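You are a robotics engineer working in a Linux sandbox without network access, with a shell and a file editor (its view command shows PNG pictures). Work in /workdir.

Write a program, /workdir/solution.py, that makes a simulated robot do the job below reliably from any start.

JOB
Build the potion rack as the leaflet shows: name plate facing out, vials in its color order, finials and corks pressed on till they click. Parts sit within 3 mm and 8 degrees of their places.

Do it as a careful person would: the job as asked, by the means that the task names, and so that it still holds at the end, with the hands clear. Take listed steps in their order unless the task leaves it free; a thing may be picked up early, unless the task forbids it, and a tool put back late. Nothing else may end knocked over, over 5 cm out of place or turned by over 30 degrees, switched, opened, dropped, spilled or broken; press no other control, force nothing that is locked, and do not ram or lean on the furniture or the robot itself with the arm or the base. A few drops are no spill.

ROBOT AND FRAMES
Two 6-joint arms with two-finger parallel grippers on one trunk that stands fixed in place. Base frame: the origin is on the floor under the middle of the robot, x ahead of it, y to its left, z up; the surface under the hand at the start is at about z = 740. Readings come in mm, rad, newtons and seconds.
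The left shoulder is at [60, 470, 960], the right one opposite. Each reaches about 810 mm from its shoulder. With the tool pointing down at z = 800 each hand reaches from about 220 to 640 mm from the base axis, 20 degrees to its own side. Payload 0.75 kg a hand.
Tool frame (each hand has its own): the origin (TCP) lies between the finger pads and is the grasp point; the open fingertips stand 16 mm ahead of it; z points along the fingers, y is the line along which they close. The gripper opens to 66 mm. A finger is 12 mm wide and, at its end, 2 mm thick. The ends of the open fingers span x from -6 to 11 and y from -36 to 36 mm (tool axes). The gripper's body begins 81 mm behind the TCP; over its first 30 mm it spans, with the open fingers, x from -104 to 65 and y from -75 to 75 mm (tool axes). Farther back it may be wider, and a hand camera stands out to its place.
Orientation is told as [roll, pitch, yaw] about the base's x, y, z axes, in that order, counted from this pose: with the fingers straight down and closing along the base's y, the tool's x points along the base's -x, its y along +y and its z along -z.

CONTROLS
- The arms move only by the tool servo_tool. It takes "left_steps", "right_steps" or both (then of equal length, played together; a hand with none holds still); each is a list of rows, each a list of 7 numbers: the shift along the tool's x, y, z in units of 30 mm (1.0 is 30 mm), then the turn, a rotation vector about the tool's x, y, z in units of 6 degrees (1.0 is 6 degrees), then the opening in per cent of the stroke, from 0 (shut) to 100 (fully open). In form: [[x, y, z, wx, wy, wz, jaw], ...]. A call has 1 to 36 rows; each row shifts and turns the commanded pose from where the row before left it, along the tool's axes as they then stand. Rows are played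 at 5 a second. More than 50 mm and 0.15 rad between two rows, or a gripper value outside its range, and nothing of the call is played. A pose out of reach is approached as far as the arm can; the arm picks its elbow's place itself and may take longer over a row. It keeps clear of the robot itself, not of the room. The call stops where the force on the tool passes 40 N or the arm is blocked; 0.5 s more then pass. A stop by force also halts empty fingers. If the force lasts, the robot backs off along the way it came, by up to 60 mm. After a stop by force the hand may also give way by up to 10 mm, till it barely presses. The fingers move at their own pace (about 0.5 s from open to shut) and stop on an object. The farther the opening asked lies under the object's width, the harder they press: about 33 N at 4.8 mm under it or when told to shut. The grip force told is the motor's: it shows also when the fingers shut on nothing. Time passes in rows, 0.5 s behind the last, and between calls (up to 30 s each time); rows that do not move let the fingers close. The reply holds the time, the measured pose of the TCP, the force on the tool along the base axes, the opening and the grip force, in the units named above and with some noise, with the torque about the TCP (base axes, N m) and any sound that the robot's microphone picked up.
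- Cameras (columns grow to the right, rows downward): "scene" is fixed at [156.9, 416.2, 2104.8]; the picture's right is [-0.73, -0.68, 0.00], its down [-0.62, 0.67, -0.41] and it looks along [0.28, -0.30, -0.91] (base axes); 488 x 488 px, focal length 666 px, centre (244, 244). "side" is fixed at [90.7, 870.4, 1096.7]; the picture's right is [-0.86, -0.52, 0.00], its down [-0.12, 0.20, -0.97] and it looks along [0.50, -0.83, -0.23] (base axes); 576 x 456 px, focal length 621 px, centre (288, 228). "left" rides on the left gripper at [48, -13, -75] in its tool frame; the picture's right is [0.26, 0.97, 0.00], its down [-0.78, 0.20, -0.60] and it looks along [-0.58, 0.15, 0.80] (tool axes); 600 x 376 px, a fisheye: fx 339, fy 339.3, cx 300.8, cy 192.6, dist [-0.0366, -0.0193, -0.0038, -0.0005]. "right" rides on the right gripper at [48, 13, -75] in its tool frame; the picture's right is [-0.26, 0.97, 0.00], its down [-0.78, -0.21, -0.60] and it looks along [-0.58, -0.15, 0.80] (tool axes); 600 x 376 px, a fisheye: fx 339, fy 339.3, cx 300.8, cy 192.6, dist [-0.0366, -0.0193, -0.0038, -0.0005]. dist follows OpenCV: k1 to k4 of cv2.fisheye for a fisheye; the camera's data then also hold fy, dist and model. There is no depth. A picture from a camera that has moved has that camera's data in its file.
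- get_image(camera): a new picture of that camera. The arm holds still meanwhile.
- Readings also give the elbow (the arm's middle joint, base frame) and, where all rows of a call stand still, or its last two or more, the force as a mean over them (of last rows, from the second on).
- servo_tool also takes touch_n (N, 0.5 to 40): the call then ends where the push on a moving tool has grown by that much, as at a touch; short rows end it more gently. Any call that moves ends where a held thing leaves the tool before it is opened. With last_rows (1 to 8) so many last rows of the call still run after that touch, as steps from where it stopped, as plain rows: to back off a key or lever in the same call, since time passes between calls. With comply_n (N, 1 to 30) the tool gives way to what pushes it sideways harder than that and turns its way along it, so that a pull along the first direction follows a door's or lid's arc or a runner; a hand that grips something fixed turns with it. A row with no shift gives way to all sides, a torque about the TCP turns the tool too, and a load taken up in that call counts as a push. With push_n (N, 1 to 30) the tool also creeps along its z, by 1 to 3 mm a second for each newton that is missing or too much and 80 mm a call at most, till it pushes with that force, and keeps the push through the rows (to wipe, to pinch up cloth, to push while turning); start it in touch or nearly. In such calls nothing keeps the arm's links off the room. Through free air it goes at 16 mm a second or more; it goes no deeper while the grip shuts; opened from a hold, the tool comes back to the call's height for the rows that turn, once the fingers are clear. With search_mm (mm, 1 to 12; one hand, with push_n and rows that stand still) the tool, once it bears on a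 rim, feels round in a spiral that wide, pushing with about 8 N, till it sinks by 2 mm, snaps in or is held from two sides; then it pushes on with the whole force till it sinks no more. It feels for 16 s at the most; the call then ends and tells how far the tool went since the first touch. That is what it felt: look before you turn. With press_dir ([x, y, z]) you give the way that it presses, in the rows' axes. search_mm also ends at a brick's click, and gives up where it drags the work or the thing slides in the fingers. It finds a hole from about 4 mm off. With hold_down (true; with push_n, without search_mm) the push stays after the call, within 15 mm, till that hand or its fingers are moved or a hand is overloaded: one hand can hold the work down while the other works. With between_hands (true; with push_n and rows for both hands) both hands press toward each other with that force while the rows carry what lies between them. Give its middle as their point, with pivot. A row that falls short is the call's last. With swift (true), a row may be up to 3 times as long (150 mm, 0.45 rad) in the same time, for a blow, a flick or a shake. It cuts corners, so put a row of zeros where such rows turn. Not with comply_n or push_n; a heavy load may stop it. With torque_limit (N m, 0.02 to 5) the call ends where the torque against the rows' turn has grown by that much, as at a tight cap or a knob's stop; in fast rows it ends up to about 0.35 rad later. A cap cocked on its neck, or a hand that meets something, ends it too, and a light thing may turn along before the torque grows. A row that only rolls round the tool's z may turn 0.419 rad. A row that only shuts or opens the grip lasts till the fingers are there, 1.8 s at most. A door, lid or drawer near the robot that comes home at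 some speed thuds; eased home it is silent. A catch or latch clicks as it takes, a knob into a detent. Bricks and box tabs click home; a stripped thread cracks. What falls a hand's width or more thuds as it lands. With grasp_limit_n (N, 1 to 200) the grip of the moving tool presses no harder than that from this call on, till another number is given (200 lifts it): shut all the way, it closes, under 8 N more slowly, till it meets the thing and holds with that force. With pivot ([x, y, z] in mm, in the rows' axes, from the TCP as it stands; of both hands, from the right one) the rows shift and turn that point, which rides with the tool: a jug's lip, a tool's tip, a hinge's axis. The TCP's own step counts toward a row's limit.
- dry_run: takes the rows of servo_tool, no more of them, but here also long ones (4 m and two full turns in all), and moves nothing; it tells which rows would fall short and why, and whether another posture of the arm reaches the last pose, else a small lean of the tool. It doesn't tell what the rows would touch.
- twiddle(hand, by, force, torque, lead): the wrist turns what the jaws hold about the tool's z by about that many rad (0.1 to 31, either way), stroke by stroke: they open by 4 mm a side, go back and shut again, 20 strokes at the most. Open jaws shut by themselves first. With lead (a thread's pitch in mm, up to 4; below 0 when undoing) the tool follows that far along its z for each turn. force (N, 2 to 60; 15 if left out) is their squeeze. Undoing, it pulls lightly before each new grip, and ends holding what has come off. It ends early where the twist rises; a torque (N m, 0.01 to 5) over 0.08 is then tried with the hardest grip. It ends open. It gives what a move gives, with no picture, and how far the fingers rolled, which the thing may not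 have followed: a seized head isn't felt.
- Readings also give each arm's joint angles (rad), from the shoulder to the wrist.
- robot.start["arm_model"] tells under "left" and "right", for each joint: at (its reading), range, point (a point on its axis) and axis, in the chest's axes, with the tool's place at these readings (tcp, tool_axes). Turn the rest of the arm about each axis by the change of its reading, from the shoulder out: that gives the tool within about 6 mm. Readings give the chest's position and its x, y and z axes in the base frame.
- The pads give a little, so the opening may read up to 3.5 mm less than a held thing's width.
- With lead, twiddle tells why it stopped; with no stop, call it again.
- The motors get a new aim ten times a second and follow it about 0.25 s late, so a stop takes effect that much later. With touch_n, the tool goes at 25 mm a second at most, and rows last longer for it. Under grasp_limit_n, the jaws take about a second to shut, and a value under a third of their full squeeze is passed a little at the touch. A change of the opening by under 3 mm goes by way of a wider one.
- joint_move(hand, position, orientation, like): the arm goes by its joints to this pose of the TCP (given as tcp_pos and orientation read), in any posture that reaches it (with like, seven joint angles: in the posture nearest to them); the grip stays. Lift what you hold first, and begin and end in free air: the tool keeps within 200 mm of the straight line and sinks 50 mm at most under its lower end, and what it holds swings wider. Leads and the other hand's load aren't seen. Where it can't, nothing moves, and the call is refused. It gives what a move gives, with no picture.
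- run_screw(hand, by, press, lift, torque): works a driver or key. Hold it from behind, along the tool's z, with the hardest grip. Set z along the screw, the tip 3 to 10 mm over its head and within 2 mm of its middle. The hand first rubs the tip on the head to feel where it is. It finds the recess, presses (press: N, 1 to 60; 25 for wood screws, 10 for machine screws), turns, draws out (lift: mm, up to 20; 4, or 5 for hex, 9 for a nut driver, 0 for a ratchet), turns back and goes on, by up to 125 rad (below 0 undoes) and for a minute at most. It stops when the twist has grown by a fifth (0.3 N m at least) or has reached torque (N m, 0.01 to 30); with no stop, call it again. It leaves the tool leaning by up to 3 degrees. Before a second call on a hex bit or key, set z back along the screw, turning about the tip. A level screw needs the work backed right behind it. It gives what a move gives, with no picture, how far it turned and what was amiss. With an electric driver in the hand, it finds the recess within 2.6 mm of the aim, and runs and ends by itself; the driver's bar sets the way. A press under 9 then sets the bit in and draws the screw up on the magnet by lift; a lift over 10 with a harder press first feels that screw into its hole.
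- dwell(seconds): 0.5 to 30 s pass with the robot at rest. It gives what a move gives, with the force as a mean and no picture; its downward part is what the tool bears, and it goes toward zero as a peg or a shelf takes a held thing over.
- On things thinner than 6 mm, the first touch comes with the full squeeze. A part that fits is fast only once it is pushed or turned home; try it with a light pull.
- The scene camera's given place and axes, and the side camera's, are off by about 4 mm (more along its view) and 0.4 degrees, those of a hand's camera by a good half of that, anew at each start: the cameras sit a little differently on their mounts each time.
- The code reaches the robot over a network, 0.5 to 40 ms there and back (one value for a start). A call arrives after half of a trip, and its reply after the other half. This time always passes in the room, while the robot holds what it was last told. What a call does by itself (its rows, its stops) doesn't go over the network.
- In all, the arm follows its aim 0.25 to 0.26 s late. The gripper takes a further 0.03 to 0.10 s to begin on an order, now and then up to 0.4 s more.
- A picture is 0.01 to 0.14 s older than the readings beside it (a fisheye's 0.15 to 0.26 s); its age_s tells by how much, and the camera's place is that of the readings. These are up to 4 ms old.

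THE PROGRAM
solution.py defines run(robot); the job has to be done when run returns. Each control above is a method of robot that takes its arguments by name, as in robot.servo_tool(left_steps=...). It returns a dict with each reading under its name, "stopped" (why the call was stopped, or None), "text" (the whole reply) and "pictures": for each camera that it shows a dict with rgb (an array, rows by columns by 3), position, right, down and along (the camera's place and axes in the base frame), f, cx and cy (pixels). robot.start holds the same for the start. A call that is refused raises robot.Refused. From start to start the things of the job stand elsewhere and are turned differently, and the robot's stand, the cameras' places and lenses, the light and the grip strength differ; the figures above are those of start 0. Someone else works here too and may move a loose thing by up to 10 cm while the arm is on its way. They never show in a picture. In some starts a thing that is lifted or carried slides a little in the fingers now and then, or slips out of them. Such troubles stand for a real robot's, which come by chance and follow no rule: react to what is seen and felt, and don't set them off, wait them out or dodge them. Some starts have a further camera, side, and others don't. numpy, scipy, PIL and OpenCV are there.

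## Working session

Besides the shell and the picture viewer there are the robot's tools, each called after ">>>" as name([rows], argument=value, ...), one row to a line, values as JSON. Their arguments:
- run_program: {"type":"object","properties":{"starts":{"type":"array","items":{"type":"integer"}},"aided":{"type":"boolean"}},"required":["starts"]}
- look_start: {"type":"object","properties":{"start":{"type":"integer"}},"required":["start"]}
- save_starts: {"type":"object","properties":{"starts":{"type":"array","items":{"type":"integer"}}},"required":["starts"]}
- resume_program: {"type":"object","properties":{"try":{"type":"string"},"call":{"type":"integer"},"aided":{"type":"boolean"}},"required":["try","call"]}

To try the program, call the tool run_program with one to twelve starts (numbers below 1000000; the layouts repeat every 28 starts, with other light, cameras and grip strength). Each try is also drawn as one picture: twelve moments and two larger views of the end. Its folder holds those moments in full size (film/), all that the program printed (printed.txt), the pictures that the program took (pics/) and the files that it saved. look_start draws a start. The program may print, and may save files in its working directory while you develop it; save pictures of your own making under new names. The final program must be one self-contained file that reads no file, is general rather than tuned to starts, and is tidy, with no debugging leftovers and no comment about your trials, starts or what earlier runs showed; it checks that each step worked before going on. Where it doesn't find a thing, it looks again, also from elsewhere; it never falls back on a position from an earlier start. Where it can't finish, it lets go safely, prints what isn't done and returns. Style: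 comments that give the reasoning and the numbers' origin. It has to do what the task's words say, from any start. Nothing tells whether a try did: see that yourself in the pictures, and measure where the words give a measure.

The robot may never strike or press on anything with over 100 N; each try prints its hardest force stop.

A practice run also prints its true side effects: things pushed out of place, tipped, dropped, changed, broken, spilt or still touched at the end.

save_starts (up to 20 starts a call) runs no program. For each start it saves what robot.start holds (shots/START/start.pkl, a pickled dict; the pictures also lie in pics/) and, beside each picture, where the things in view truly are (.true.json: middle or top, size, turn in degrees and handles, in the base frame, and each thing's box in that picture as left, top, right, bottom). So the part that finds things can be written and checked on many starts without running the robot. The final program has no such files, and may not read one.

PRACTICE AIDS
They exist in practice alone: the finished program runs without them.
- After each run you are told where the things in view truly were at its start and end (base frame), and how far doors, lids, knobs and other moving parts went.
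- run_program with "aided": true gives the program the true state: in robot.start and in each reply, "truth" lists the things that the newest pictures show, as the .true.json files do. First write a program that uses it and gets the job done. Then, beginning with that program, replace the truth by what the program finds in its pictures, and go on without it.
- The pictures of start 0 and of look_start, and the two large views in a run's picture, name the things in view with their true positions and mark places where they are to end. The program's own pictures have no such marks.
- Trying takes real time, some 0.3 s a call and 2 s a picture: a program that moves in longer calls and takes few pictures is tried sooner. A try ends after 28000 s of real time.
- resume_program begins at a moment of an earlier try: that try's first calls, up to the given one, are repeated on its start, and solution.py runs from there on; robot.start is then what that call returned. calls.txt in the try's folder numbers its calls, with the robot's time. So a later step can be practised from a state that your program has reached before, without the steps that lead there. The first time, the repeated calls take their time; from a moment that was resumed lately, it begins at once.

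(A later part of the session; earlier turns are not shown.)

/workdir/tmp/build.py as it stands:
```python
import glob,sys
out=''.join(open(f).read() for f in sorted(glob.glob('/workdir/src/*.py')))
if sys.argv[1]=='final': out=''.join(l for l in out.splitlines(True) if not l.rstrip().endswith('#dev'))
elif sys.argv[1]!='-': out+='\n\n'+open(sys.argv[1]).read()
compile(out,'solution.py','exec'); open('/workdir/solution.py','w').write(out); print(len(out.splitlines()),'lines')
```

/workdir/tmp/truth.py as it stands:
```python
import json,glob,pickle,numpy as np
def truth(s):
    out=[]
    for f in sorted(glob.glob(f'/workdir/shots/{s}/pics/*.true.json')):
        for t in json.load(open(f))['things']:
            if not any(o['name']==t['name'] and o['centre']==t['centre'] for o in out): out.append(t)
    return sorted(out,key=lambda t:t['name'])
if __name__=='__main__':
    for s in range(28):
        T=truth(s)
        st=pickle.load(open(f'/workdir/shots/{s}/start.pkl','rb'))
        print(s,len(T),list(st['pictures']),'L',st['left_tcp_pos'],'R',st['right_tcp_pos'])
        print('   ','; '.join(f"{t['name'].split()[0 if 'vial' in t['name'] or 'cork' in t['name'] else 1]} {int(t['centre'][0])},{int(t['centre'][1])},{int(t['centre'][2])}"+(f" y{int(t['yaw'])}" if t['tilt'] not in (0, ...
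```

View /workdir/tmp/a.png

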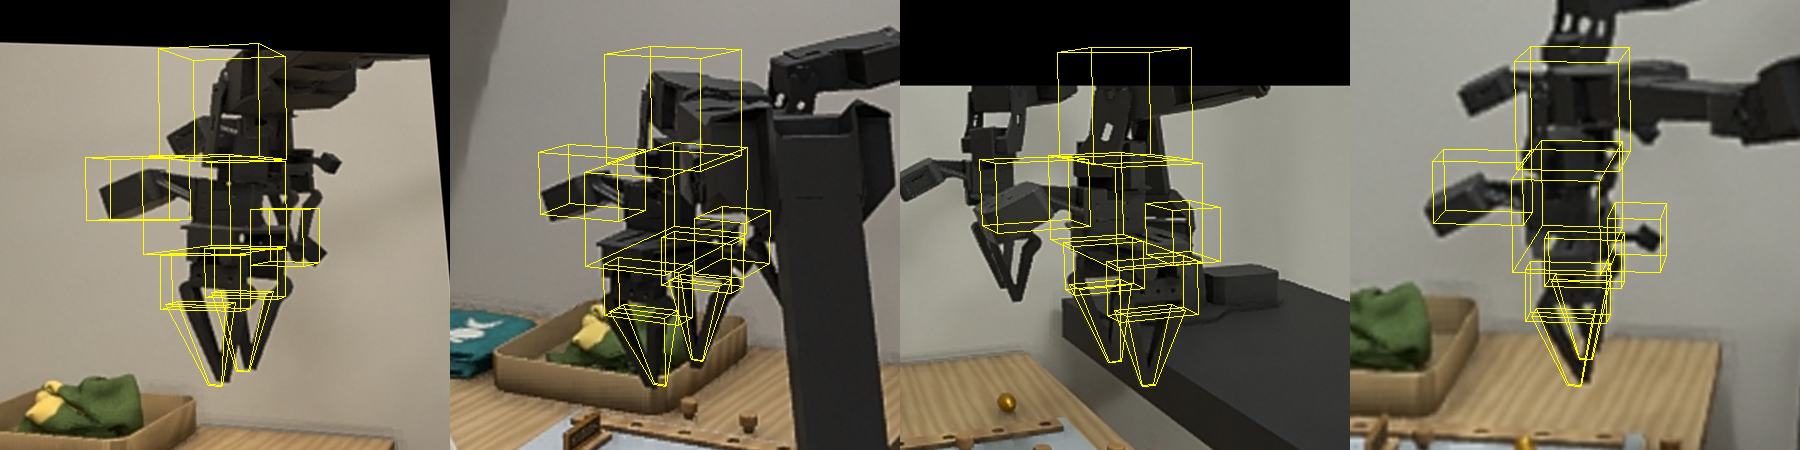

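```bash
cd /workdir; ls; wc -l src/* dev/* tmp/lib.py tmp/build.py; cat src/00_head.py src/10_shapes.py
```

```text
dev
pics
runs
shots
solution.py
src
start0
tmp
  101 src/00_head.py
  216 src/10_shapes.py
  108 src/20_kit.py
  228 src/30_vision.py
  223 src/35_find.py
  244 src/40_arm.py
   39 dev/base0.py
   25 dev/e1.py
   24 dev/e2.py
   14 dev/e3.py
   24 dev/e4.py
   27 dev/e5.py
   16 dev/e6.py
   14 dev/kin0.py
   88 dev/log.py
  130 dev/track0.py
   53 tmp/lib.py
    5 tmp/build.py
 1579 total
"""Build the potion rack: name plate, posts, rail, finials, vials, corks.

All lengths are mm and all angles rad, unless a name or a comment says degrees.
"World" is the frame of the work board: its origin lies under the middle of the rack base's
row of holes, x points away from the robot, y to its left, and z is the height over the floor.
"""
import collections
import copy
import functools
import itertools

import cv2
import numpy as np
from scipy.spatial.transform import Rotation

DEG = np.pi / 180
UP = np.array([0.0, 0.0, 1.0])


# ---------------------------------------------------------------------------------------------
# Poses, as 4 x 4 matrices
# ---------------------------------------------------------------------------------------------

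def norm(v):
    return np.linalg.norm(v, axis=-1)


def unit(v):
    v = np.asarray(v, float)
    return v / (norm(v)[..., None] + 1e-12)


def angle_between(a, b):
    return float(np.arccos(np.clip(unit(a) @ unit(b), -1, 1)))


def wrap(a):
    return (a + np.pi) % (2 * np.pi) - np.pi


def rot_about(axis, a):
    """The rotation about a coordinate axis; like the next few, it takes arrays of angles or poses too."""
    i, j, R = (axis + 1) % 3, (axis + 2) % 3, np.zeros((*np.shape(a), 3, 3))
    R[..., axis, axis], R[..., i, i], R[..., j, j], R[..., j, i], R[..., i, j] = 1, np.cos(a), np.cos(a), np.sin(a), -np.sin(a)
    return R


rot_x, rot_y, rot_z = (functools.partial(rot_about, axis) for axis in range(3))


def rot(vector):
    return cv2.Rodrigues(np.array(vector, float))[0]


def rot_vector(R):
    return Rotation.from_matrix(R).as_rotvec()


def pose(position=(0, 0, 0), R=np.eye(3)):
    T = np.zeros((*np.broadcast_shapes(np.shape(position)[:-1], R.shape[:-2]), 4, 4))
    T[..., :3, :3], T[..., :3, 3], T[..., 3, 3] = R, position, 1
    return T


def turned(R):
    return pose(R=R)


def inverse(T):
    return pose(-T[:3, :3].T @ T[:3, 3], T[:3, :3].T)


def apply(T, points):
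    moved = np.asarray(points, float) @ T[..., :3, :3].swapaxes(-1, -2)
    return moved + (T[:3, 3] if T.ndim == 2 else T[..., None, :3, 3])


def shifted(T, by):
    return pose(T[..., :3, 3] + by, T[..., :3, :3])


def motion(step, pivot):
    """The rigid motion that turns by step[3:] about the pivot and then shifts by step[:3]."""
    R = rot(step[3:])
    return pose(pivot + step[:3] - R @ pivot, R)


def difference(A, B):
    """Shift and rotation vector that take pose B to pose A."""
    return np.r_[A[:3, 3] - B[:3, 3], rot_vector(A[:3, :3] @ B[:3, :3].T)]


def turn_onto(a, b):
    """The smallest rotation that takes direction a to direction b."""
    axis = np.cross(a, b)
    return rot(unit(axis if norm(axis) > 1e-9 else np.cross(a, (0.3, 0.9, 0.1))) * angle_between(a, b))


def spread(shift, turn):
    """Covariance of a pose from its standard deviations along and about x, y, z."""
    return np.diag(np.r_[np.broadcast_to(shift, 3), np.broadcast_to(turn, 3)] ** 2 + 1e-10)


# ---------------------------------------------------------------------------------------------
# Shapes. Each can be hit by rays, list its edges and tell a point's distance, in its own frame.
# ---------------------------------------------------------------------------------------------

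def tint(rgb):
    """Red and blue against green, and brightness, as logarithms; the 25 calms the grain of dark pixels."""
    rgb = np.asarray(rgb, np.float32) + 25
    return np.log(np.stack([rgb[..., 0] / rgb[..., 1], rgb[..., 2] / rgb[..., 1], rgb.mean(-1)], -1))


class Material:
    """`lit` is its RGB lit from above, `usual` its median RGB over all sides. `spreads` are the
    standard deviations of its tint: along its hue, across its hue, and in brightness."""

    def __init__(self, lit, usual, spreads):
        self.lit, self.mean, self.spreads = np.array(lit, float), tint(usual), np.float32(spreads)
        a, b = unit(self.mean[:2])
        self.axes = np.float32([[a, -b, 0], [b, a, 0], [0, 0, 1]])

    def likelihood(self, tints):
        """Student's densities, whose long tails allow for shadows and glints.
        Haze and grain of a few levels of RGB blur the hue the more, the darker the pixel."""
        variances = self.spreads ** 2 + np.exp(-2 * tints[..., 2:]) * np.float32([4, 1.2, 0]) ** 2
        z = ((tints - self.mean) @ self.axes) ** 2 / variances
        return 1 / (np.sqrt(variances.prod(-1)) * (1 + (z[..., 0] + z[..., 1]) / 6) ** 4 * (1 + z[..., 2] / 3) ** 2)


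class Block:
    """A box, or a wedge where `top` gives other x and y spans for its upper face.

    holes are (x, y, radius, depth) and slots (x span, y span), both in the upper face.
    pitch is the distance between edge samples, or None where the edges are not to be matched.
    """

    def __init__(self, x, y, z, material, top=None, holes=(), slots=(), pitch=4.0):
        self.material, self.holes, self.slots, self.z = material, holes, slots, z
        rings = [np.array([(a[i], b[j], h) for i, j in ((0, 0), (1, 0), (1, 1), (0, 1))], float)
                 for (a, b), h in zip(((x, y), top or (x, y)), z)]
        self.corners = np.vstack(rings)
        low, high = rings
        sides = unit(np.cross(np.roll(low, -1, 0) - low, high - low))
        self.normals = np.vstack([sides, -UP, UP])
        self.levels = np.r_[(sides * low).sum(1), -z[0], z[1]]
        lines = [(low[i], high[i]) for i in range(4)]
        for sx, sy in slots:
            rings.append(np.array([(sx[i], sy[j], z[1]) for i, j in ((0, 0), (1, 0), (1, 1), (0, 1))], float))
        lines += [(ring[i - 1], ring[i]) for ring in rings for i in range(4)]
        curves = [line_samples(a, b, pitch) for a, b in lines if pitch]
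        curves += [circle_samples((hx, hy, z[1]), r, 20 if r > 10 else 14) for hx, hy, r, _ in holes]
        self.samples = np.vstack(curves) if curves else np.zeros((0, 6))

    def edges(self, eye):
        return self.samples

    def hit(self, eye, rays, up):
        slope = rays @ self.normals.T
        t = (self.levels - self.normals @ eye) / np.where(abs(slope) < 1e-9, 1e-9, slope)
        entry = np.where(slope < 0, t, -np.inf)
        face, near = entry.argmax(1), entry.max(1)
        found = (near > 0) & (near < np.where(slope > 0, t, np.inf).min(1))
        light = shade(self.normals @ up)[face]
        at = eye[:2] + np.where(found, near, 0)[:, None] * rays[:, :2]
        drift = rays[:, :2] / np.maximum(-rays[:, 2:], 1e-3)
        for x, y, radius, depth in self.holes:
            inside = (face == 5) & (norm(at - (x, y)) < radius)
            floor = inside & (norm(at + depth * drift - (x, y)) < radius)
            light = np.where(floor, 0.85 if depth < 4 else 0.5, np.where(inside, 0.4, light))
            if depth >= self.z[1] - self.z[0]:
                found &= ~floor
        for x, y in self.slots:
            inside = (face == 5) & (at[:, 0] > x[0]) & (at[:, 0] < x[1]) & (at[:, 1] > y[0]) & (at[:, 1] < y[1])
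            light = np.where(inside, 0.3, light)
        return np.where(found, near, np.inf), light[:, None] * self.material.lit

    def distance(self, points):
        out = points @ self.normals.T - self.levels
        gap = norm(np.maximum(out, 0)) + np.minimum(out.max(-1), 0)
        for x, y, radius, depth in self.holes:
            floor = self.z[1] - depth if depth < self.z[1] - self.z[0] else -np.inf
            gap = np.maximum(gap, np.minimum(radius - norm(points[..., :2] - (x, y)), points[..., 2] - floor))
        return gap

    def shell(self, pitch):
        """Points all over the surface."""
        c = self.corners[[0, 4, 3, 7, 1, 5, 2, 6]].reshape(2, 2, 2, 3)
        steps = [np.linspace(0, 1, int(norm(np.diff(c, axis=k)).mean() / pitch) + 2) for k in range(3)]
        mix = np.array([w for w in itertools.product(*steps) if {0, 1} & set(w)])
        return np.einsum('ni,nj,nk,ijkd->nd', *(np.c_[1 - w, w] for w in mix.T), c)


class Lathe:
    """A turned solid about z, from its profile of (z, radius) pairs, bottom to top."""

    def __init__(self, profile, material):
        self.material = material
        self.profile = np.array([(profile[0][0], 0), *profile, (profile[-1][0], 0)], float)
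        z, r = self.profile.T
        self.corners = np.array(list(itertools.product((-r.max(), r.max()), (-r.max(), r.max()), (z[0], z[-1]))))
        self.rims = np.vstack([circle_samples((0, 0, h), radius, int(8 + 2 * radius))
                               for h, radius in profile if radius > 1])
        self.z0, self.r0, self.dz, self.dr = z[:-1], r[:-1], np.diff(z), np.diff(r)

    def edges(self, eye):
        """The rims, and on each cone the two lines along which the line of sight grazes it."""
        curves = [self.rims]
        for z, r, dz, dr in zip(self.z0, self.r0, self.dz, self.dr):
            graze = (r + dr / dz * (eye[2] - z)) / (norm(eye[:2]) + 1e-9) if dz > 0 else 1
            if abs(graze) < 1:
                for a in np.arctan2(eye[1], eye[0]) + np.arccos(graze) * np.array([-1, 1]):
                    out = np.array([np.cos(a), np.sin(a), 0])
                    curves.append(line_samples(out * r + UP * z, out * (r + dr) + UP * (z + dz), 1.5))
        return np.vstack(curves)

    def hit(self, eye, rays, up):
        # Each piece of the profile is taken as a cone: ray and cone meet at the roots of a quadratic.
        dz = np.maximum(self.dz, 1e-3)
        k = self.dr / dz
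        radius, growth = self.r0 + k * (eye[2] - self.z0), rays[:, 2:] * k
        a = (rays[:, :2] ** 2).sum(1)[:, None] - growth ** 2
        b = (rays[:, :2] @ eye[:2])[:, None] - radius * growth
        square = b * b - a * (eye[:2] @ eye[:2] - radius ** 2)
        t = (-b - np.sqrt(np.maximum(square, 0))) / np.where(abs(a) < 1e-12, 1e-12, a)
        along = (eye[2] + t * rays[:, 2:] - self.z0) / dz
        t = np.where((square > 0) & (t > 0) & (along >= 0) & (along <= 1), t, np.inf)
        piece, near = t.argmin(1), t.min(1)
        outward = unit(eye[:2] + np.minimum(near, 1e4)[:, None] * rays[:, :2])
        normals = unit(np.c_[outward, -k[piece]])
        return near, shade(normals @ up)[:, None] * self.material.lit

    def distance(self, points):
        z, r = points[..., 2:] - self.z0, norm(points[..., :2])[..., None] - self.r0
        along = np.clip((z * self.dz + r * self.dr) / (self.dz ** 2 + self.dr ** 2 + 1e-9), 0, 1)
        gap = np.hypot(z - along * self.dz, r - along * self.dr).min(-1)
        inside = norm(points[..., :2]) < np.interp(points[..., 2], *self.profile.T, left=0, right=0)
        return np.where(inside, -gap, gap)

    def shell(self, pitch):
        z, r = self.profile[1:-1].T
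        return np.vstack([circle_samples((0, 0, h), np.interp(h, z, r), 10)[:, :3]
                          for h in np.linspace(z[0], z[-1], int(np.ptp(z) / pitch) + 2)])


def shade(upness):
    """The light comes from above: upright faces show a good half of a level face's brightness."""
    return np.clip(0.58 + 0.42 * upness, 0.4, 1)


def line_samples(a, b, pitch):
    """Points along a line, each with its direction."""
    n = max(1, int(norm(b - a) / pitch))
    return np.c_[a + np.outer((np.arange(n) + 0.5) / n, b - a), np.tile(unit(b - a), (n, 1))]


def circle_samples(centre, radius, n):
    a = np.arange(n) * 2 * np.pi / n
    return np.c_[centre + radius * np.c_[np.cos(a), np.sin(a), 0 * a], -np.sin(a), np.cos(a), 0 * a]


class Thing:
    """Shapes at a pose T. `looks` is what the cameras see of it, where that differs (glass)."""

    def __init__(self, kind, shapes, T=np.eye(4), looks=None):
        self.kind, self.shapes, self.T = kind, shapes, T
        self.looks = shapes if looks is None else looks
        self.material = self.looks[0].material
        self.corners = np.vstack([s.corners for s in shapes])
        self.middle = (self.corners.min(0) + self.corners.max(0)) / 2
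        self.radius = norm(self.corners - self.middle).max()

    @property
    def centre(self):
        return apply(self.T, self.middle)

    @property
    def axis(self):
        return self.T[:3, 2]

    def at(self, T):
        other = copy.copy(self)
        other.T = T
        return other

    def distance(self, points):
        local = apply(inverse(self.T), points)
        return np.min([s.distance(local) for s in self.shapes], 0)


def gaps(points, things, far=25.0):
    """How far each point is from the nearest of the things, or `far` if it is farther."""
    flat = points.reshape(-1, 3)
    found, low, high = np.full(len(flat), far), flat.min(0), flat.max(0)
    for thing in things:
        corners = apply(thing.T, thing.corners)
        a, b = corners.min(0) - far, corners.max(0) + far
        if (a < high).all() and (b > low).all():
            near = np.nonzero(flat[:, 2] < b[2])[0]
            for k in (1, 0):
                near = near[(flat[near, k] > a[k]) & (flat[near, k] < b[k])]
            found[near] = np.minimum(found[near], thing.distance(flat[near]))
    return found.reshape(points.shape[:-1])


def trace(things, eye, rays):
    """For each ray: how far it gets, the colour that it meets and the index of that thing."""
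    depth, which = np.full(len(rays), np.inf), np.full(len(rays), -1)
    colour = np.tile(CLUTTER.lit, (len(rays), 1))
    for index, thing in enumerate(things):
        towards = thing.centre - eye
        near = np.nonzero(norm(towards - (rays @ towards)[:, None] * rays) < thing.radius)[0]
        for shape in thing.looks if len(near) else ():
            t, c = shape.hit(apply(inverse(thing.T), eye), rays[near] @ thing.T[:3, :3], thing.T[2, :3])
            first = t < depth[near]
            depth[near[first]], colour[near[first]], which[near[first]] = t[first], c[first], index
    return depth, colour, which
```

```bash
cd /workdir; cat src/20_kit.py src/30_vision.py
```

```text
# ---------------------------------------------------------------------------------------------
# The kit and the work place. Sizes and colours are measured from pictures of them.
# ---------------------------------------------------------------------------------------------

MAT = Material((190, 203, 205), (185, 198, 200), (0.012, 0.011, 0.2))
TABLE = Material((195, 172, 128), (185, 163, 121), (0.026, 0.012, 0.2))
PINE = Material((208, 177, 129), (175, 147, 104), (0.035, 0.018, 0.3))
WALNUT = Material((150, 114, 82), (120, 91, 65), (0.045, 0.018, 0.3))
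DARK_WOOD = Material((130, 95, 66), (81, 59, 40), (0.06, 0.02, 0.22))
CORK = Material((190, 152, 98), (145, 113, 71), (0.028, 0.014, 0.3))
BRASS = Material((190, 135, 25), (138, 98, 21), (0.18, 0.045, 0.2))
BLACK = Material((45, 45, 45), (36, 34, 31), (0.06, 0.04, 0.3))
PAPER = Material((235, 235, 228), (215, 215, 207), (0.04, 0.02, 0.2))
CLUTTER = Material((130, 110, 80), (120, 103, 76), (0.2, 0.12, 0.5))        # whatever else there is
POTIONS = dict(red=Material((200, 55, 50), (128, 58, 52), (0.2, 0.08, 0.2)),
               yellow=Material((215, 185, 40), (160, 133, 44), (0.24, 0.045, 0.22)),
               green=Material((55, 155, 70), (60, 108, 59), (0.19, 0.1, 0.18)),
               blue=Material((50, 98, 195), (58, 81, 124), (0.19, 0.07, 0.22)),
               purple=Material((130, 68, 175), (93, 63, 111), (0.2, 0.06, 0.2)))

TABLE_Z, MAT_Z, BASE_Z = 740.0, 751.0, 769.0
TABLE_EDGE = -204.0
SEAT_Y = 43.0 * np.array([2, 1, 0, -1, -2])     # the leaflet's order, red to purple, runs left to right
POST_Y = np.array([122.0, -122.0])
SLOT_X = -40.0


def bar(x, y, top, material, **cuts):
    return Thing('fixture', [Block(x, y, (MAT_Z, top), material, **cuts)])


def basket(side):
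    """A cloth basket beside the board, with round corners; the cloth is heaped over its rim."""
    def span(near, far):
        return sorted((side * near, side * far))
    body = [Block((63, 307), span(388, 651), (TABLE_Z, 786), CLUTTER),
            Block((92, 278), span(359, 651), (TABLE_Z, 786), CLUTTER),
            Block((90, 280), span(390, 620), (786, 820), CLUTTER, top=((130, 240), span(440, 570)))]
    corner = Lathe([(TABLE_Z, 29), (786, 29)], CLUTTER)
    return [Thing('basket', body)] + [Thing('basket', [corner], pose((x, side * 388, 0))) for x in (92, 278)]


TABLE_TOP = Thing('table', [Block((TABLE_EDGE, 600), (-650, 650), (705, TABLE_Z), TABLE, pitch=None)])
BOARD = Thing('board', [Block((-153, 163), (-329, 329), (TABLE_Z, MAT_Z - 1), PINE, pitch=None)])
WORK_MAT = Thing('board', [Block((-150.3, 160.6), (-326.1, 326.1), (MAT_Z - 1, MAT_Z), MAT)])
BASE = bar((-53, 35), (-140, 140), BASE_Z, WALNUT, slots=[((SLOT_X - 2.9, SLOT_X + 2.9), (-40.5, 40.5))],
           holes=[(0, y, 13.7, 3) for y in SEAT_Y] + [(0, y, 5.2, 10) for y in POST_Y])
HOLDERS = [bar((90.3, 150.3), (105.2, 114.8), 761, PINE), bar((90.3, 150.3), (-64.8, -55.2), 761, PINE),
           bar((78.3, 102.2), (-255, -155), 759, PINE),
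           bar((-135, 145), (-305.3, -275.3), 758.7, PINE, holes=[(5 + 60 * i, -290.3, 7.7, 4) for i in range(-2, 3)]),
           bar((-140, 150), (268, 312), 767, PINE, holes=[(5 + 60 * i, 290, 14, 13) for i in range(-2, 3)]),
           bar((-85, 25), (195, 225), 764, PINE, holes=[(x, 210, 5.6, 10) for x in (5, -65)])]
FIXTURES = [TABLE_TOP, BOARD, WORK_MAT, BASE, *HOLDERS]
BASKETS = basket(1) + basket(-1)
# An A3 card that leans back by 30 degrees behind the board; the pose is where the search begins.
LEAFLET = Thing('leaflet', [Block((0, 2), (-210, 210), (0, 297), PAPER, pitch=6.0)],
                pose((220, 0, TABLE_Z + 1), rot_y(30 * DEG)))

RAIL = Thing('rail', [Block((-22, 22), (-140, 140), (0, 8), WALNUT,
                            holes=[(0, y, 13.7, 8) for y in SEAT_Y] + [(0, y, 5.2, 8) for y in POST_Y])],
             pose((120, 25, 761)))
PLATE = Thing('plate', [Block((-2.5, 2.5), (-40, 40), (0, 34), BRASS)], pose((90, -205, 754)))
POST = Thing('post', [Lathe([(0, 3.6), (1.2, 4.6), (9, 4.6), (9, 9.8), (15.5, 9.8), (17, 7.6), (23, 8.9), (29, 9.6),
                             (34, 8.9), (38, 7.4), (39.5, 9.8), (46, 9.8), (46, 4.6), (64.6, 4.6), (66, 3.4)],
                            DARK_WOOD)])
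FINIAL = Thing('finial', [Lathe([(0, 11), (13.5, 12), (21, 10), (27, 6.3), (30.2, 2.6), (31, 0.5)], BRASS)])
STOPPER = Thing('cork', [Lathe([(0, 4.8), (3, 6.3), (10, 6.5), (10, 10.4), (23, 10.5), (24, 9.6)], CORK)])
VIALS = {name: Thing(name, [Lathe([(0, 13), (72, 13), (77, 9.7), (88, 10.3)], MAT)],
                     looks=[Lathe([(2.5, 10.6), (66, 10.6)], potion)])
         for name, potion in POTIONS.items()}
ROUND_PARTS = [*VIALS.values(), *[FINIAL] * 2, *[POST] * 2, *[STOPPER] * 5]


def fingers(opening):
    """The two fingers in the tool's frame: wedges from the knuckles to 16 mm ahead of the TCP."""
    def across(side, inner, outer):
        return sorted((side * (opening / 2 + inner), side * (opening / 2 + outer)))
    shapes = []
    for side in (-1, 1):
        shapes.append(Block((-24.3, 20.3), across(side, 6, 29.3), (-45, 16), BLACK,
                            top=((-1.8, 8.1), across(side, 0, 2.3)), pitch=1.0))
        shapes.append(Block((-29, 31), across(side, 4, 28), (-80, -41), BLACK, pitch=None))
    return Thing('fingers', shapes)


# The rest of the hand: its body, the camera (on one side or the other) and the block across from it.
HAND_BODY = [Block(x, y, z, BLACK, pitch=None) for x, y, z in (((-36, 28), (-75, 75), (-150, -81)),
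                                                             ((28, 67), (-26, 26), (-112, -71)),
                                                             ((-104, -36), (-23, 23), (-152, -104)),
                                                             ((-38, 38), (-38, 38), (-230, -150)))]


def hand(opening):
    return Thing('hand', [*fingers(opening).shapes, *HAND_BODY])


def ground(places):
    """The height of the fixtures at these places (x, y), down to the floors of their holes."""
    places = np.asarray(places, float)[..., :2]
    height = np.full(places.shape[:-1], TABLE_Z)
    for block in (thing.shapes[0] for thing in FIXTURES):
        height = np.where(((places > block.corners[0, :2]) & (places < block.corners[2, :2])).all(-1),
                          block.z[1], height)
        for x, y, radius, depth in block.holes:
            height = height - depth * (norm(places - (x, y)) < radius)
    return height


# ---------------------------------------------------------------------------------------------
# Pictures, and fitting known shapes to their edges
# ---------------------------------------------------------------------------------------------

def interpolate(image, pixels):
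    flat = pixels.reshape(len(pixels), -1, 2).astype(np.float32)
    return cv2.remap(image, flat, None, cv2.INTER_LINEAR, borderMode=cv2.BORDER_REPLICATE).reshape(
        *pixels.shape[:-1], -1)


class View:
    """A picture with its lens; T is the camera's pose (x right, y down, z along the view)."""

    def __init__(self, picture):
        self.rgb = picture['rgb'].astype(np.float32)
        u, _, vt = np.linalg.svd(np.array([picture['right'], picture['down'], picture['along']], float).T)
        self.T = pose(picture['position'], u @ vt)
        self.focal = np.array([picture['f'], picture.get('fy', picture['f'])])
        self.middle = np.array([picture['cx'], picture['cy']]) - 0.5     # to array indices
        self.size = np.array(self.rgb.shape[1::-1])
        self.angles = np.linspace(0, 1.35, 2000)                         # off the axis, past any corner
        self.radii = np.tan(self.angles)
        if picture.get('model') == 'fisheye':
            self.radii = self.angles * np.polyval([*picture['dist'][::-1], 1], self.angles ** 2)
        self.own = []       # the hand's own fingers and load, which hide things

    @property
    def eye(self):
        return self.T[:3, 3]

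    def colours(self):
        return Colours(self)

    def moved(self, M):
        other = copy.copy(self)
        other.T, other.own = M @ self.T, [t.at(M @ t.T) for t in self.own]
        return other

    def project(self, points):
        c = apply(inverse(self.T), points)
        r = norm(c[..., :2]) + 1e-9
        scale = np.interp(np.arctan2(r, c[..., 2]), self.angles, self.radii) / r
        return c[..., :2] * scale[..., None] * self.focal + self.middle

    def rays(self, pixels):
        m = (pixels - self.middle) / self.focal
        r = norm(m) + 1e-9
        a = np.interp(r, self.radii, self.angles)
        return np.concatenate([m * (np.sin(a) / r)[..., None], np.cos(a)[..., None]], -1) @ self.T[:3, :3].T

    def inside(self, pixels, border=3):
        """Within the picture, whose corners are black from 340 px off its middle."""
        return ((pixels > border) & (pixels < self.size - 1 - border)).all(-1) & (norm(pixels - self.middle) < 335)

    def sample(self, pixels):
        return interpolate(self.rgb, pixels)

    def balance(self, things):
        """Undo the exposure and the colour cast, by the mat, or by the table if no mat is in view."""
        pixels = np.mgrid[4:self.size[0]:8, 4:self.size[1]:8].reshape(2, -1).T.astype(float)
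        expected, seen = trace([*things, *self.own], self.eye, self.rays(pixels))[1], self.sample(pixels)
        warmth = np.log((seen[:, 0] + 1) / (seen[:, 2] + 1))
        for colour, plausible in ((MAT.lit, warmth < 0.25), (TABLE.lit, warmth > 0.3)):
            shown = (norm(expected - colour) < 1) & plausible & (seen[:, 1] > 80)
            if shown.sum() > 25:
                self.rgb = self.rgb * (colour / np.median(seen[shown], 0)).astype(np.float32)
                return


def probe(view, movers, scenery, pivot, reach):
    """Look across each visible edge of the movers for the change of colour that belongs there.

    Returns for each edge point: how it moves (px) with the movers' shift and turn, and how well
    the picture fits (about 1 for a full edge) at every half pixel up to `reach` to both sides.
    """
    samples = []
    for thing in movers:
        for shape in thing.looks:
            s = shape.edges(apply(inverse(thing.T), view.eye))
            samples.append(np.c_[apply(thing.T, s[:, :3]), s[:, 3:] @ thing.T[:3, :3].T])
    samples = np.vstack(samples)
    samples = samples[view.inside(view.project(samples[:, :3]))]
    things = [*movers, *scenery, *view.own]
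    sight = samples[:, :3] - view.eye
    samples = samples[trace(things, view.eye, unit(sight))[0] > norm(sight) - 2]
    points, pixels = samples[:, :3], view.project(samples[:, :3])
    # Samples that crowd into the same two pixels would count the same evidence again.
    first = np.unique(np.rint(pixels / 2) @ (1, 1000), return_index=True)[1]
    points, pixels = points[first], pixels[first]
    along = unit(view.project(points + 0.1 * samples[first, 3:]) - pixels)
    across = np.c_[-along[:, 1], along[:, 0]]
    sides = pixels + np.array([-2.2, -0.3, 0.3, 2.2])[:, None, None] * across
    _, colours, which = trace(things, view.eye, view.rays(sides.reshape(-1, 2)))
    colours, which = colours.reshape(4, -1, 3), which.reshape(4, -1)
    step = colours[2] - colours[1]
    # Keep edges that are strong, the more so if only the shading makes them, and that stand alone:
    # the lens blurs two within 2 px into one.
    keep = norm(step) > np.where(which[1] == which[2], 48, 25)
    keep &= np.maximum(norm(colours[0] - colours[1]), norm(colours[2] - colours[3])) < 0.4 * norm(step)
    points, pixels, along, across, step = (a[keep] for a in (points, pixels, along, across, step))
    offsets = np.arange(-reach - 1, reach + 1.1, 0.5)
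    if not keep.any():
        return np.zeros((0, 6)), np.zeros((0, len(offsets) - 4)), np.zeros(0), pixels
    path = pixels[:, None] + offsets[:, None] * across[:, None]
    seen = sum(view.sample(path + side * along[:, None]) for side in (-1.2, 0, 1.2)) / 3
    change = seen[:, 4:] - seen[:, :-4]
    match = np.einsum('ijk,ik->ij', change, unit(step))
    match *= np.clip((match / (norm(change) + 2) - 0.4) * 5, 0, 1) * view.inside(path[:, 2:-2], 1)
    # The blur leaves about half of a step within 2 px; shadows dim both sides alike.
    light = np.clip(seen.mean((1, 2)) / colours[1:3, keep].mean((0, 2)), 0.4, 1)
    match /= (0.5 * np.minimum(norm(step), 110) * light)[:, None]
    gradient = np.stack([((view.project(points + 0.05 * e) - pixels) * across).sum(1) / 0.05 for e in np.eye(3)], 1)
    # Edges show 0.18 px inside their darker side.
    bias = -0.18 * np.sign(step.sum(1))
    return np.c_[gradient, np.cross(points - pivot, gradient)], match, bias, pixels


class Fit:
    """The motion of the movers that best explains the edges in the views.

    cov is how far they may be off, as shift and turn about the pivot. Afterwards M is the motion,
    share the part of the edge points that were found, and info what the edges tell of the pose.
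    """

    def __init__(self, views, movers, scenery, pivot, cov):
        self.views, self.movers, self.scenery, self.pivot = views, movers, scenery, np.asarray(pivot, float)
        self.cov, self.prior = cov, np.linalg.inv(cov)
        self.step, self.info, self.share, self.count = np.zeros(6), np.zeros((6, 6)), 0.0, 0
        slopes = self.look(1)[0]
        if len(slopes) < 6:
            return
        doubt = np.percentile(norm(slopes @ np.linalg.cholesky(cov)), 80)
        reach = 2.5 * doubt
        while reach > 4:
            self.search(int(min(reach, 70)) + 2, reach / (2.5 * doubt))
            reach = min(reach, 70) / 3
        for window in (2.0, 1.2, 1.0):
            self.refine(window)

    @property
    def M(self):
        return motion(self.step, self.pivot)

    def look(self, reach):
        moved = [t.at(self.M @ t.T) for t in self.movers]
        found = [probe(v, moved, self.scenery, self.pivot + self.step[:3], reach) for v in self.views]
        return [np.concatenate(column) for column in zip(*found)]

    def search(self, reach, scale):
        """A random search that narrows round its best poses, on ever less blurred matches."""
        slopes, match = self.look(reach)[:2]
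        if len(slopes) < 6:
            return
        rng = np.random.default_rng(0)
        some = rng.permutation(len(slopes))[:350]
        slopes, match = slopes[some].astype(np.float32), np.minimum(match[some], 0.7).astype(np.float32)
        root = np.linalg.cholesky(self.cov).T * scale
        trials = np.vstack([np.zeros(6), rng.standard_normal((int(60 * reach), 6)) @ root])
        for blur in np.maximum(reach / np.array([5, 8, 13, 20]), 1):
            soft = cv2.GaussianBlur(cv2.dilate(match, np.ones((1, int(blur) | 1), np.uint8)), (0, 1), blur)
            soft[:, [0, -1]] = 0
            index = np.clip(2 * (trials.astype(np.float32) @ slopes.T + reach) + 0.5, 0, soft.shape[1] - 1)
            total = trials + self.step
            score = (soft[np.arange(len(soft)), index.astype(int)].sum(1)
                     - 0.002 * len(soft) * ((total @ self.prior) * total).sum(1))
            best = trials[np.argsort(-score)[:30]]
            noise = rng.standard_normal((600, 30)) @ (best - best.mean(0)) / 9 + rng.standard_normal((600, 6)) @ root / 20
            trials = np.vstack([best, best[rng.integers(0, 30, 600)] + noise])
        self.step = self.step + trials[0]

    def refine(self, window):
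        """Least squares on the nearest strong edge of each point, with strays weighted down."""
        slopes, match, bias, self.pixels = self.look(5)
        if len(slopes) < 6:
            self.share = self.count = 0
            return
        offsets = np.arange(-4.5, 4.6, 0.5)
        left, mid, right = match[:, :-2], match[:, 1:-1], match[:, 2:]
        peaks = np.where((mid >= left) & (mid > right) & (mid > 0.15), np.minimum(mid, 1), 0)
        i, j = np.arange(len(mid)), (peaks * np.exp(-0.5 * (offsets / (1.5 * window)) ** 2)).argmax(1)
        bend = np.minimum(left[i, j] - 2 * mid[i, j] + right[i, j], -1e-6)
        gap = offsets[j] + np.clip(0.25 * (left[i, j] - right[i, j]) / bend, -0.5, 0.5) - bias
        change = np.zeros(6)
        for _ in range(6):
            # Neighbouring points err alike, so each counts as if it were good to 1 px only.
            weight = np.minimum(2 * peaks[i, j], 1) / (1 + ((gap - slopes @ change) / window) ** 2) ** 2
            self.info = slopes.T @ (weight[:, None] * slopes)
            change = np.linalg.solve(self.info + self.prior, slopes.T @ (weight * gap) - self.prior @ self.step)
        self.step = self.step + change
        self.found = (peaks[i, j] > 0) & (abs(gap - slopes @ change) < 1.2)
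        self.count, self.share = int(self.found.sum()), float(self.found.mean())


def find_board(picture):
    """The robot's base frame in the world, from a fixed camera; None if the board isn't seen.

    Seen from straight above, the blue-grey mat with its wooden bars is a pattern that the warm
    table has nowhere else. That is matched at every turn, and then the edges are fitted.
    """
    view, cell = View(picture), 5.0

    def plan(x, y):
        return np.stack([*np.meshgrid(np.arange(*x, cell), np.arange(*y, cell), indexing='ij')], -1)

    places = plan((100, 1000), (-700, 700))
    seen = view.sample(view.project(np.dstack([places, np.full(places.shape[:2], MAT_Z)])))
    cold = np.log((seen[..., 2] + 5) / (seen[..., 0] + 5))
    cold = np.where(seen.mean(-1) > 60, cold, -0.35)         # the dark arms tell nothing
    patch, matches = plan((-250, 251), (-400, 401)), []
    for yaw in np.arange(-30, 31, 3) * DEG:
        points = np.c_[patch.reshape(-1, 2), np.full(patch[..., 0].size, MAT_Z - 0.5)] @ rot_z(yaw)
        mat = WORK_MAT.distance(points) < 0
        for thing in (BASE, RAIL, *HOLDERS):
            low, high = apply(thing.T, thing.shapes[0].corners[[0, 2]])[:, :2]
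            mat &= ~((points[:, :2] > low) & (points[:, :2] < high)).all(1)
        score = cv2.matchTemplate(cold.astype(np.float32), mat.reshape(patch.shape[:2]).astype(np.float32),
                                  cv2.TM_CCOEFF_NORMED)
        i, j = np.unravel_index(score.argmax(), score.shape)
        matches.append((score[i, j], yaw, *(places[i, j] - patch[0, 0])))
    _, yaw, x, y = max(matches)
    base = inverse(pose((x, y, 0), rot_z(yaw)))
    view = view.moved(base)
    view.balance(FIXTURES)
    fit = Fit([view], FIXTURES, [RAIL], (0, 0, MAT_Z), spread((12, 12, 0), (0, 0, 2 * DEG)))
    return inverse(fit.M) @ base if fit.share > 0.3 else None
```

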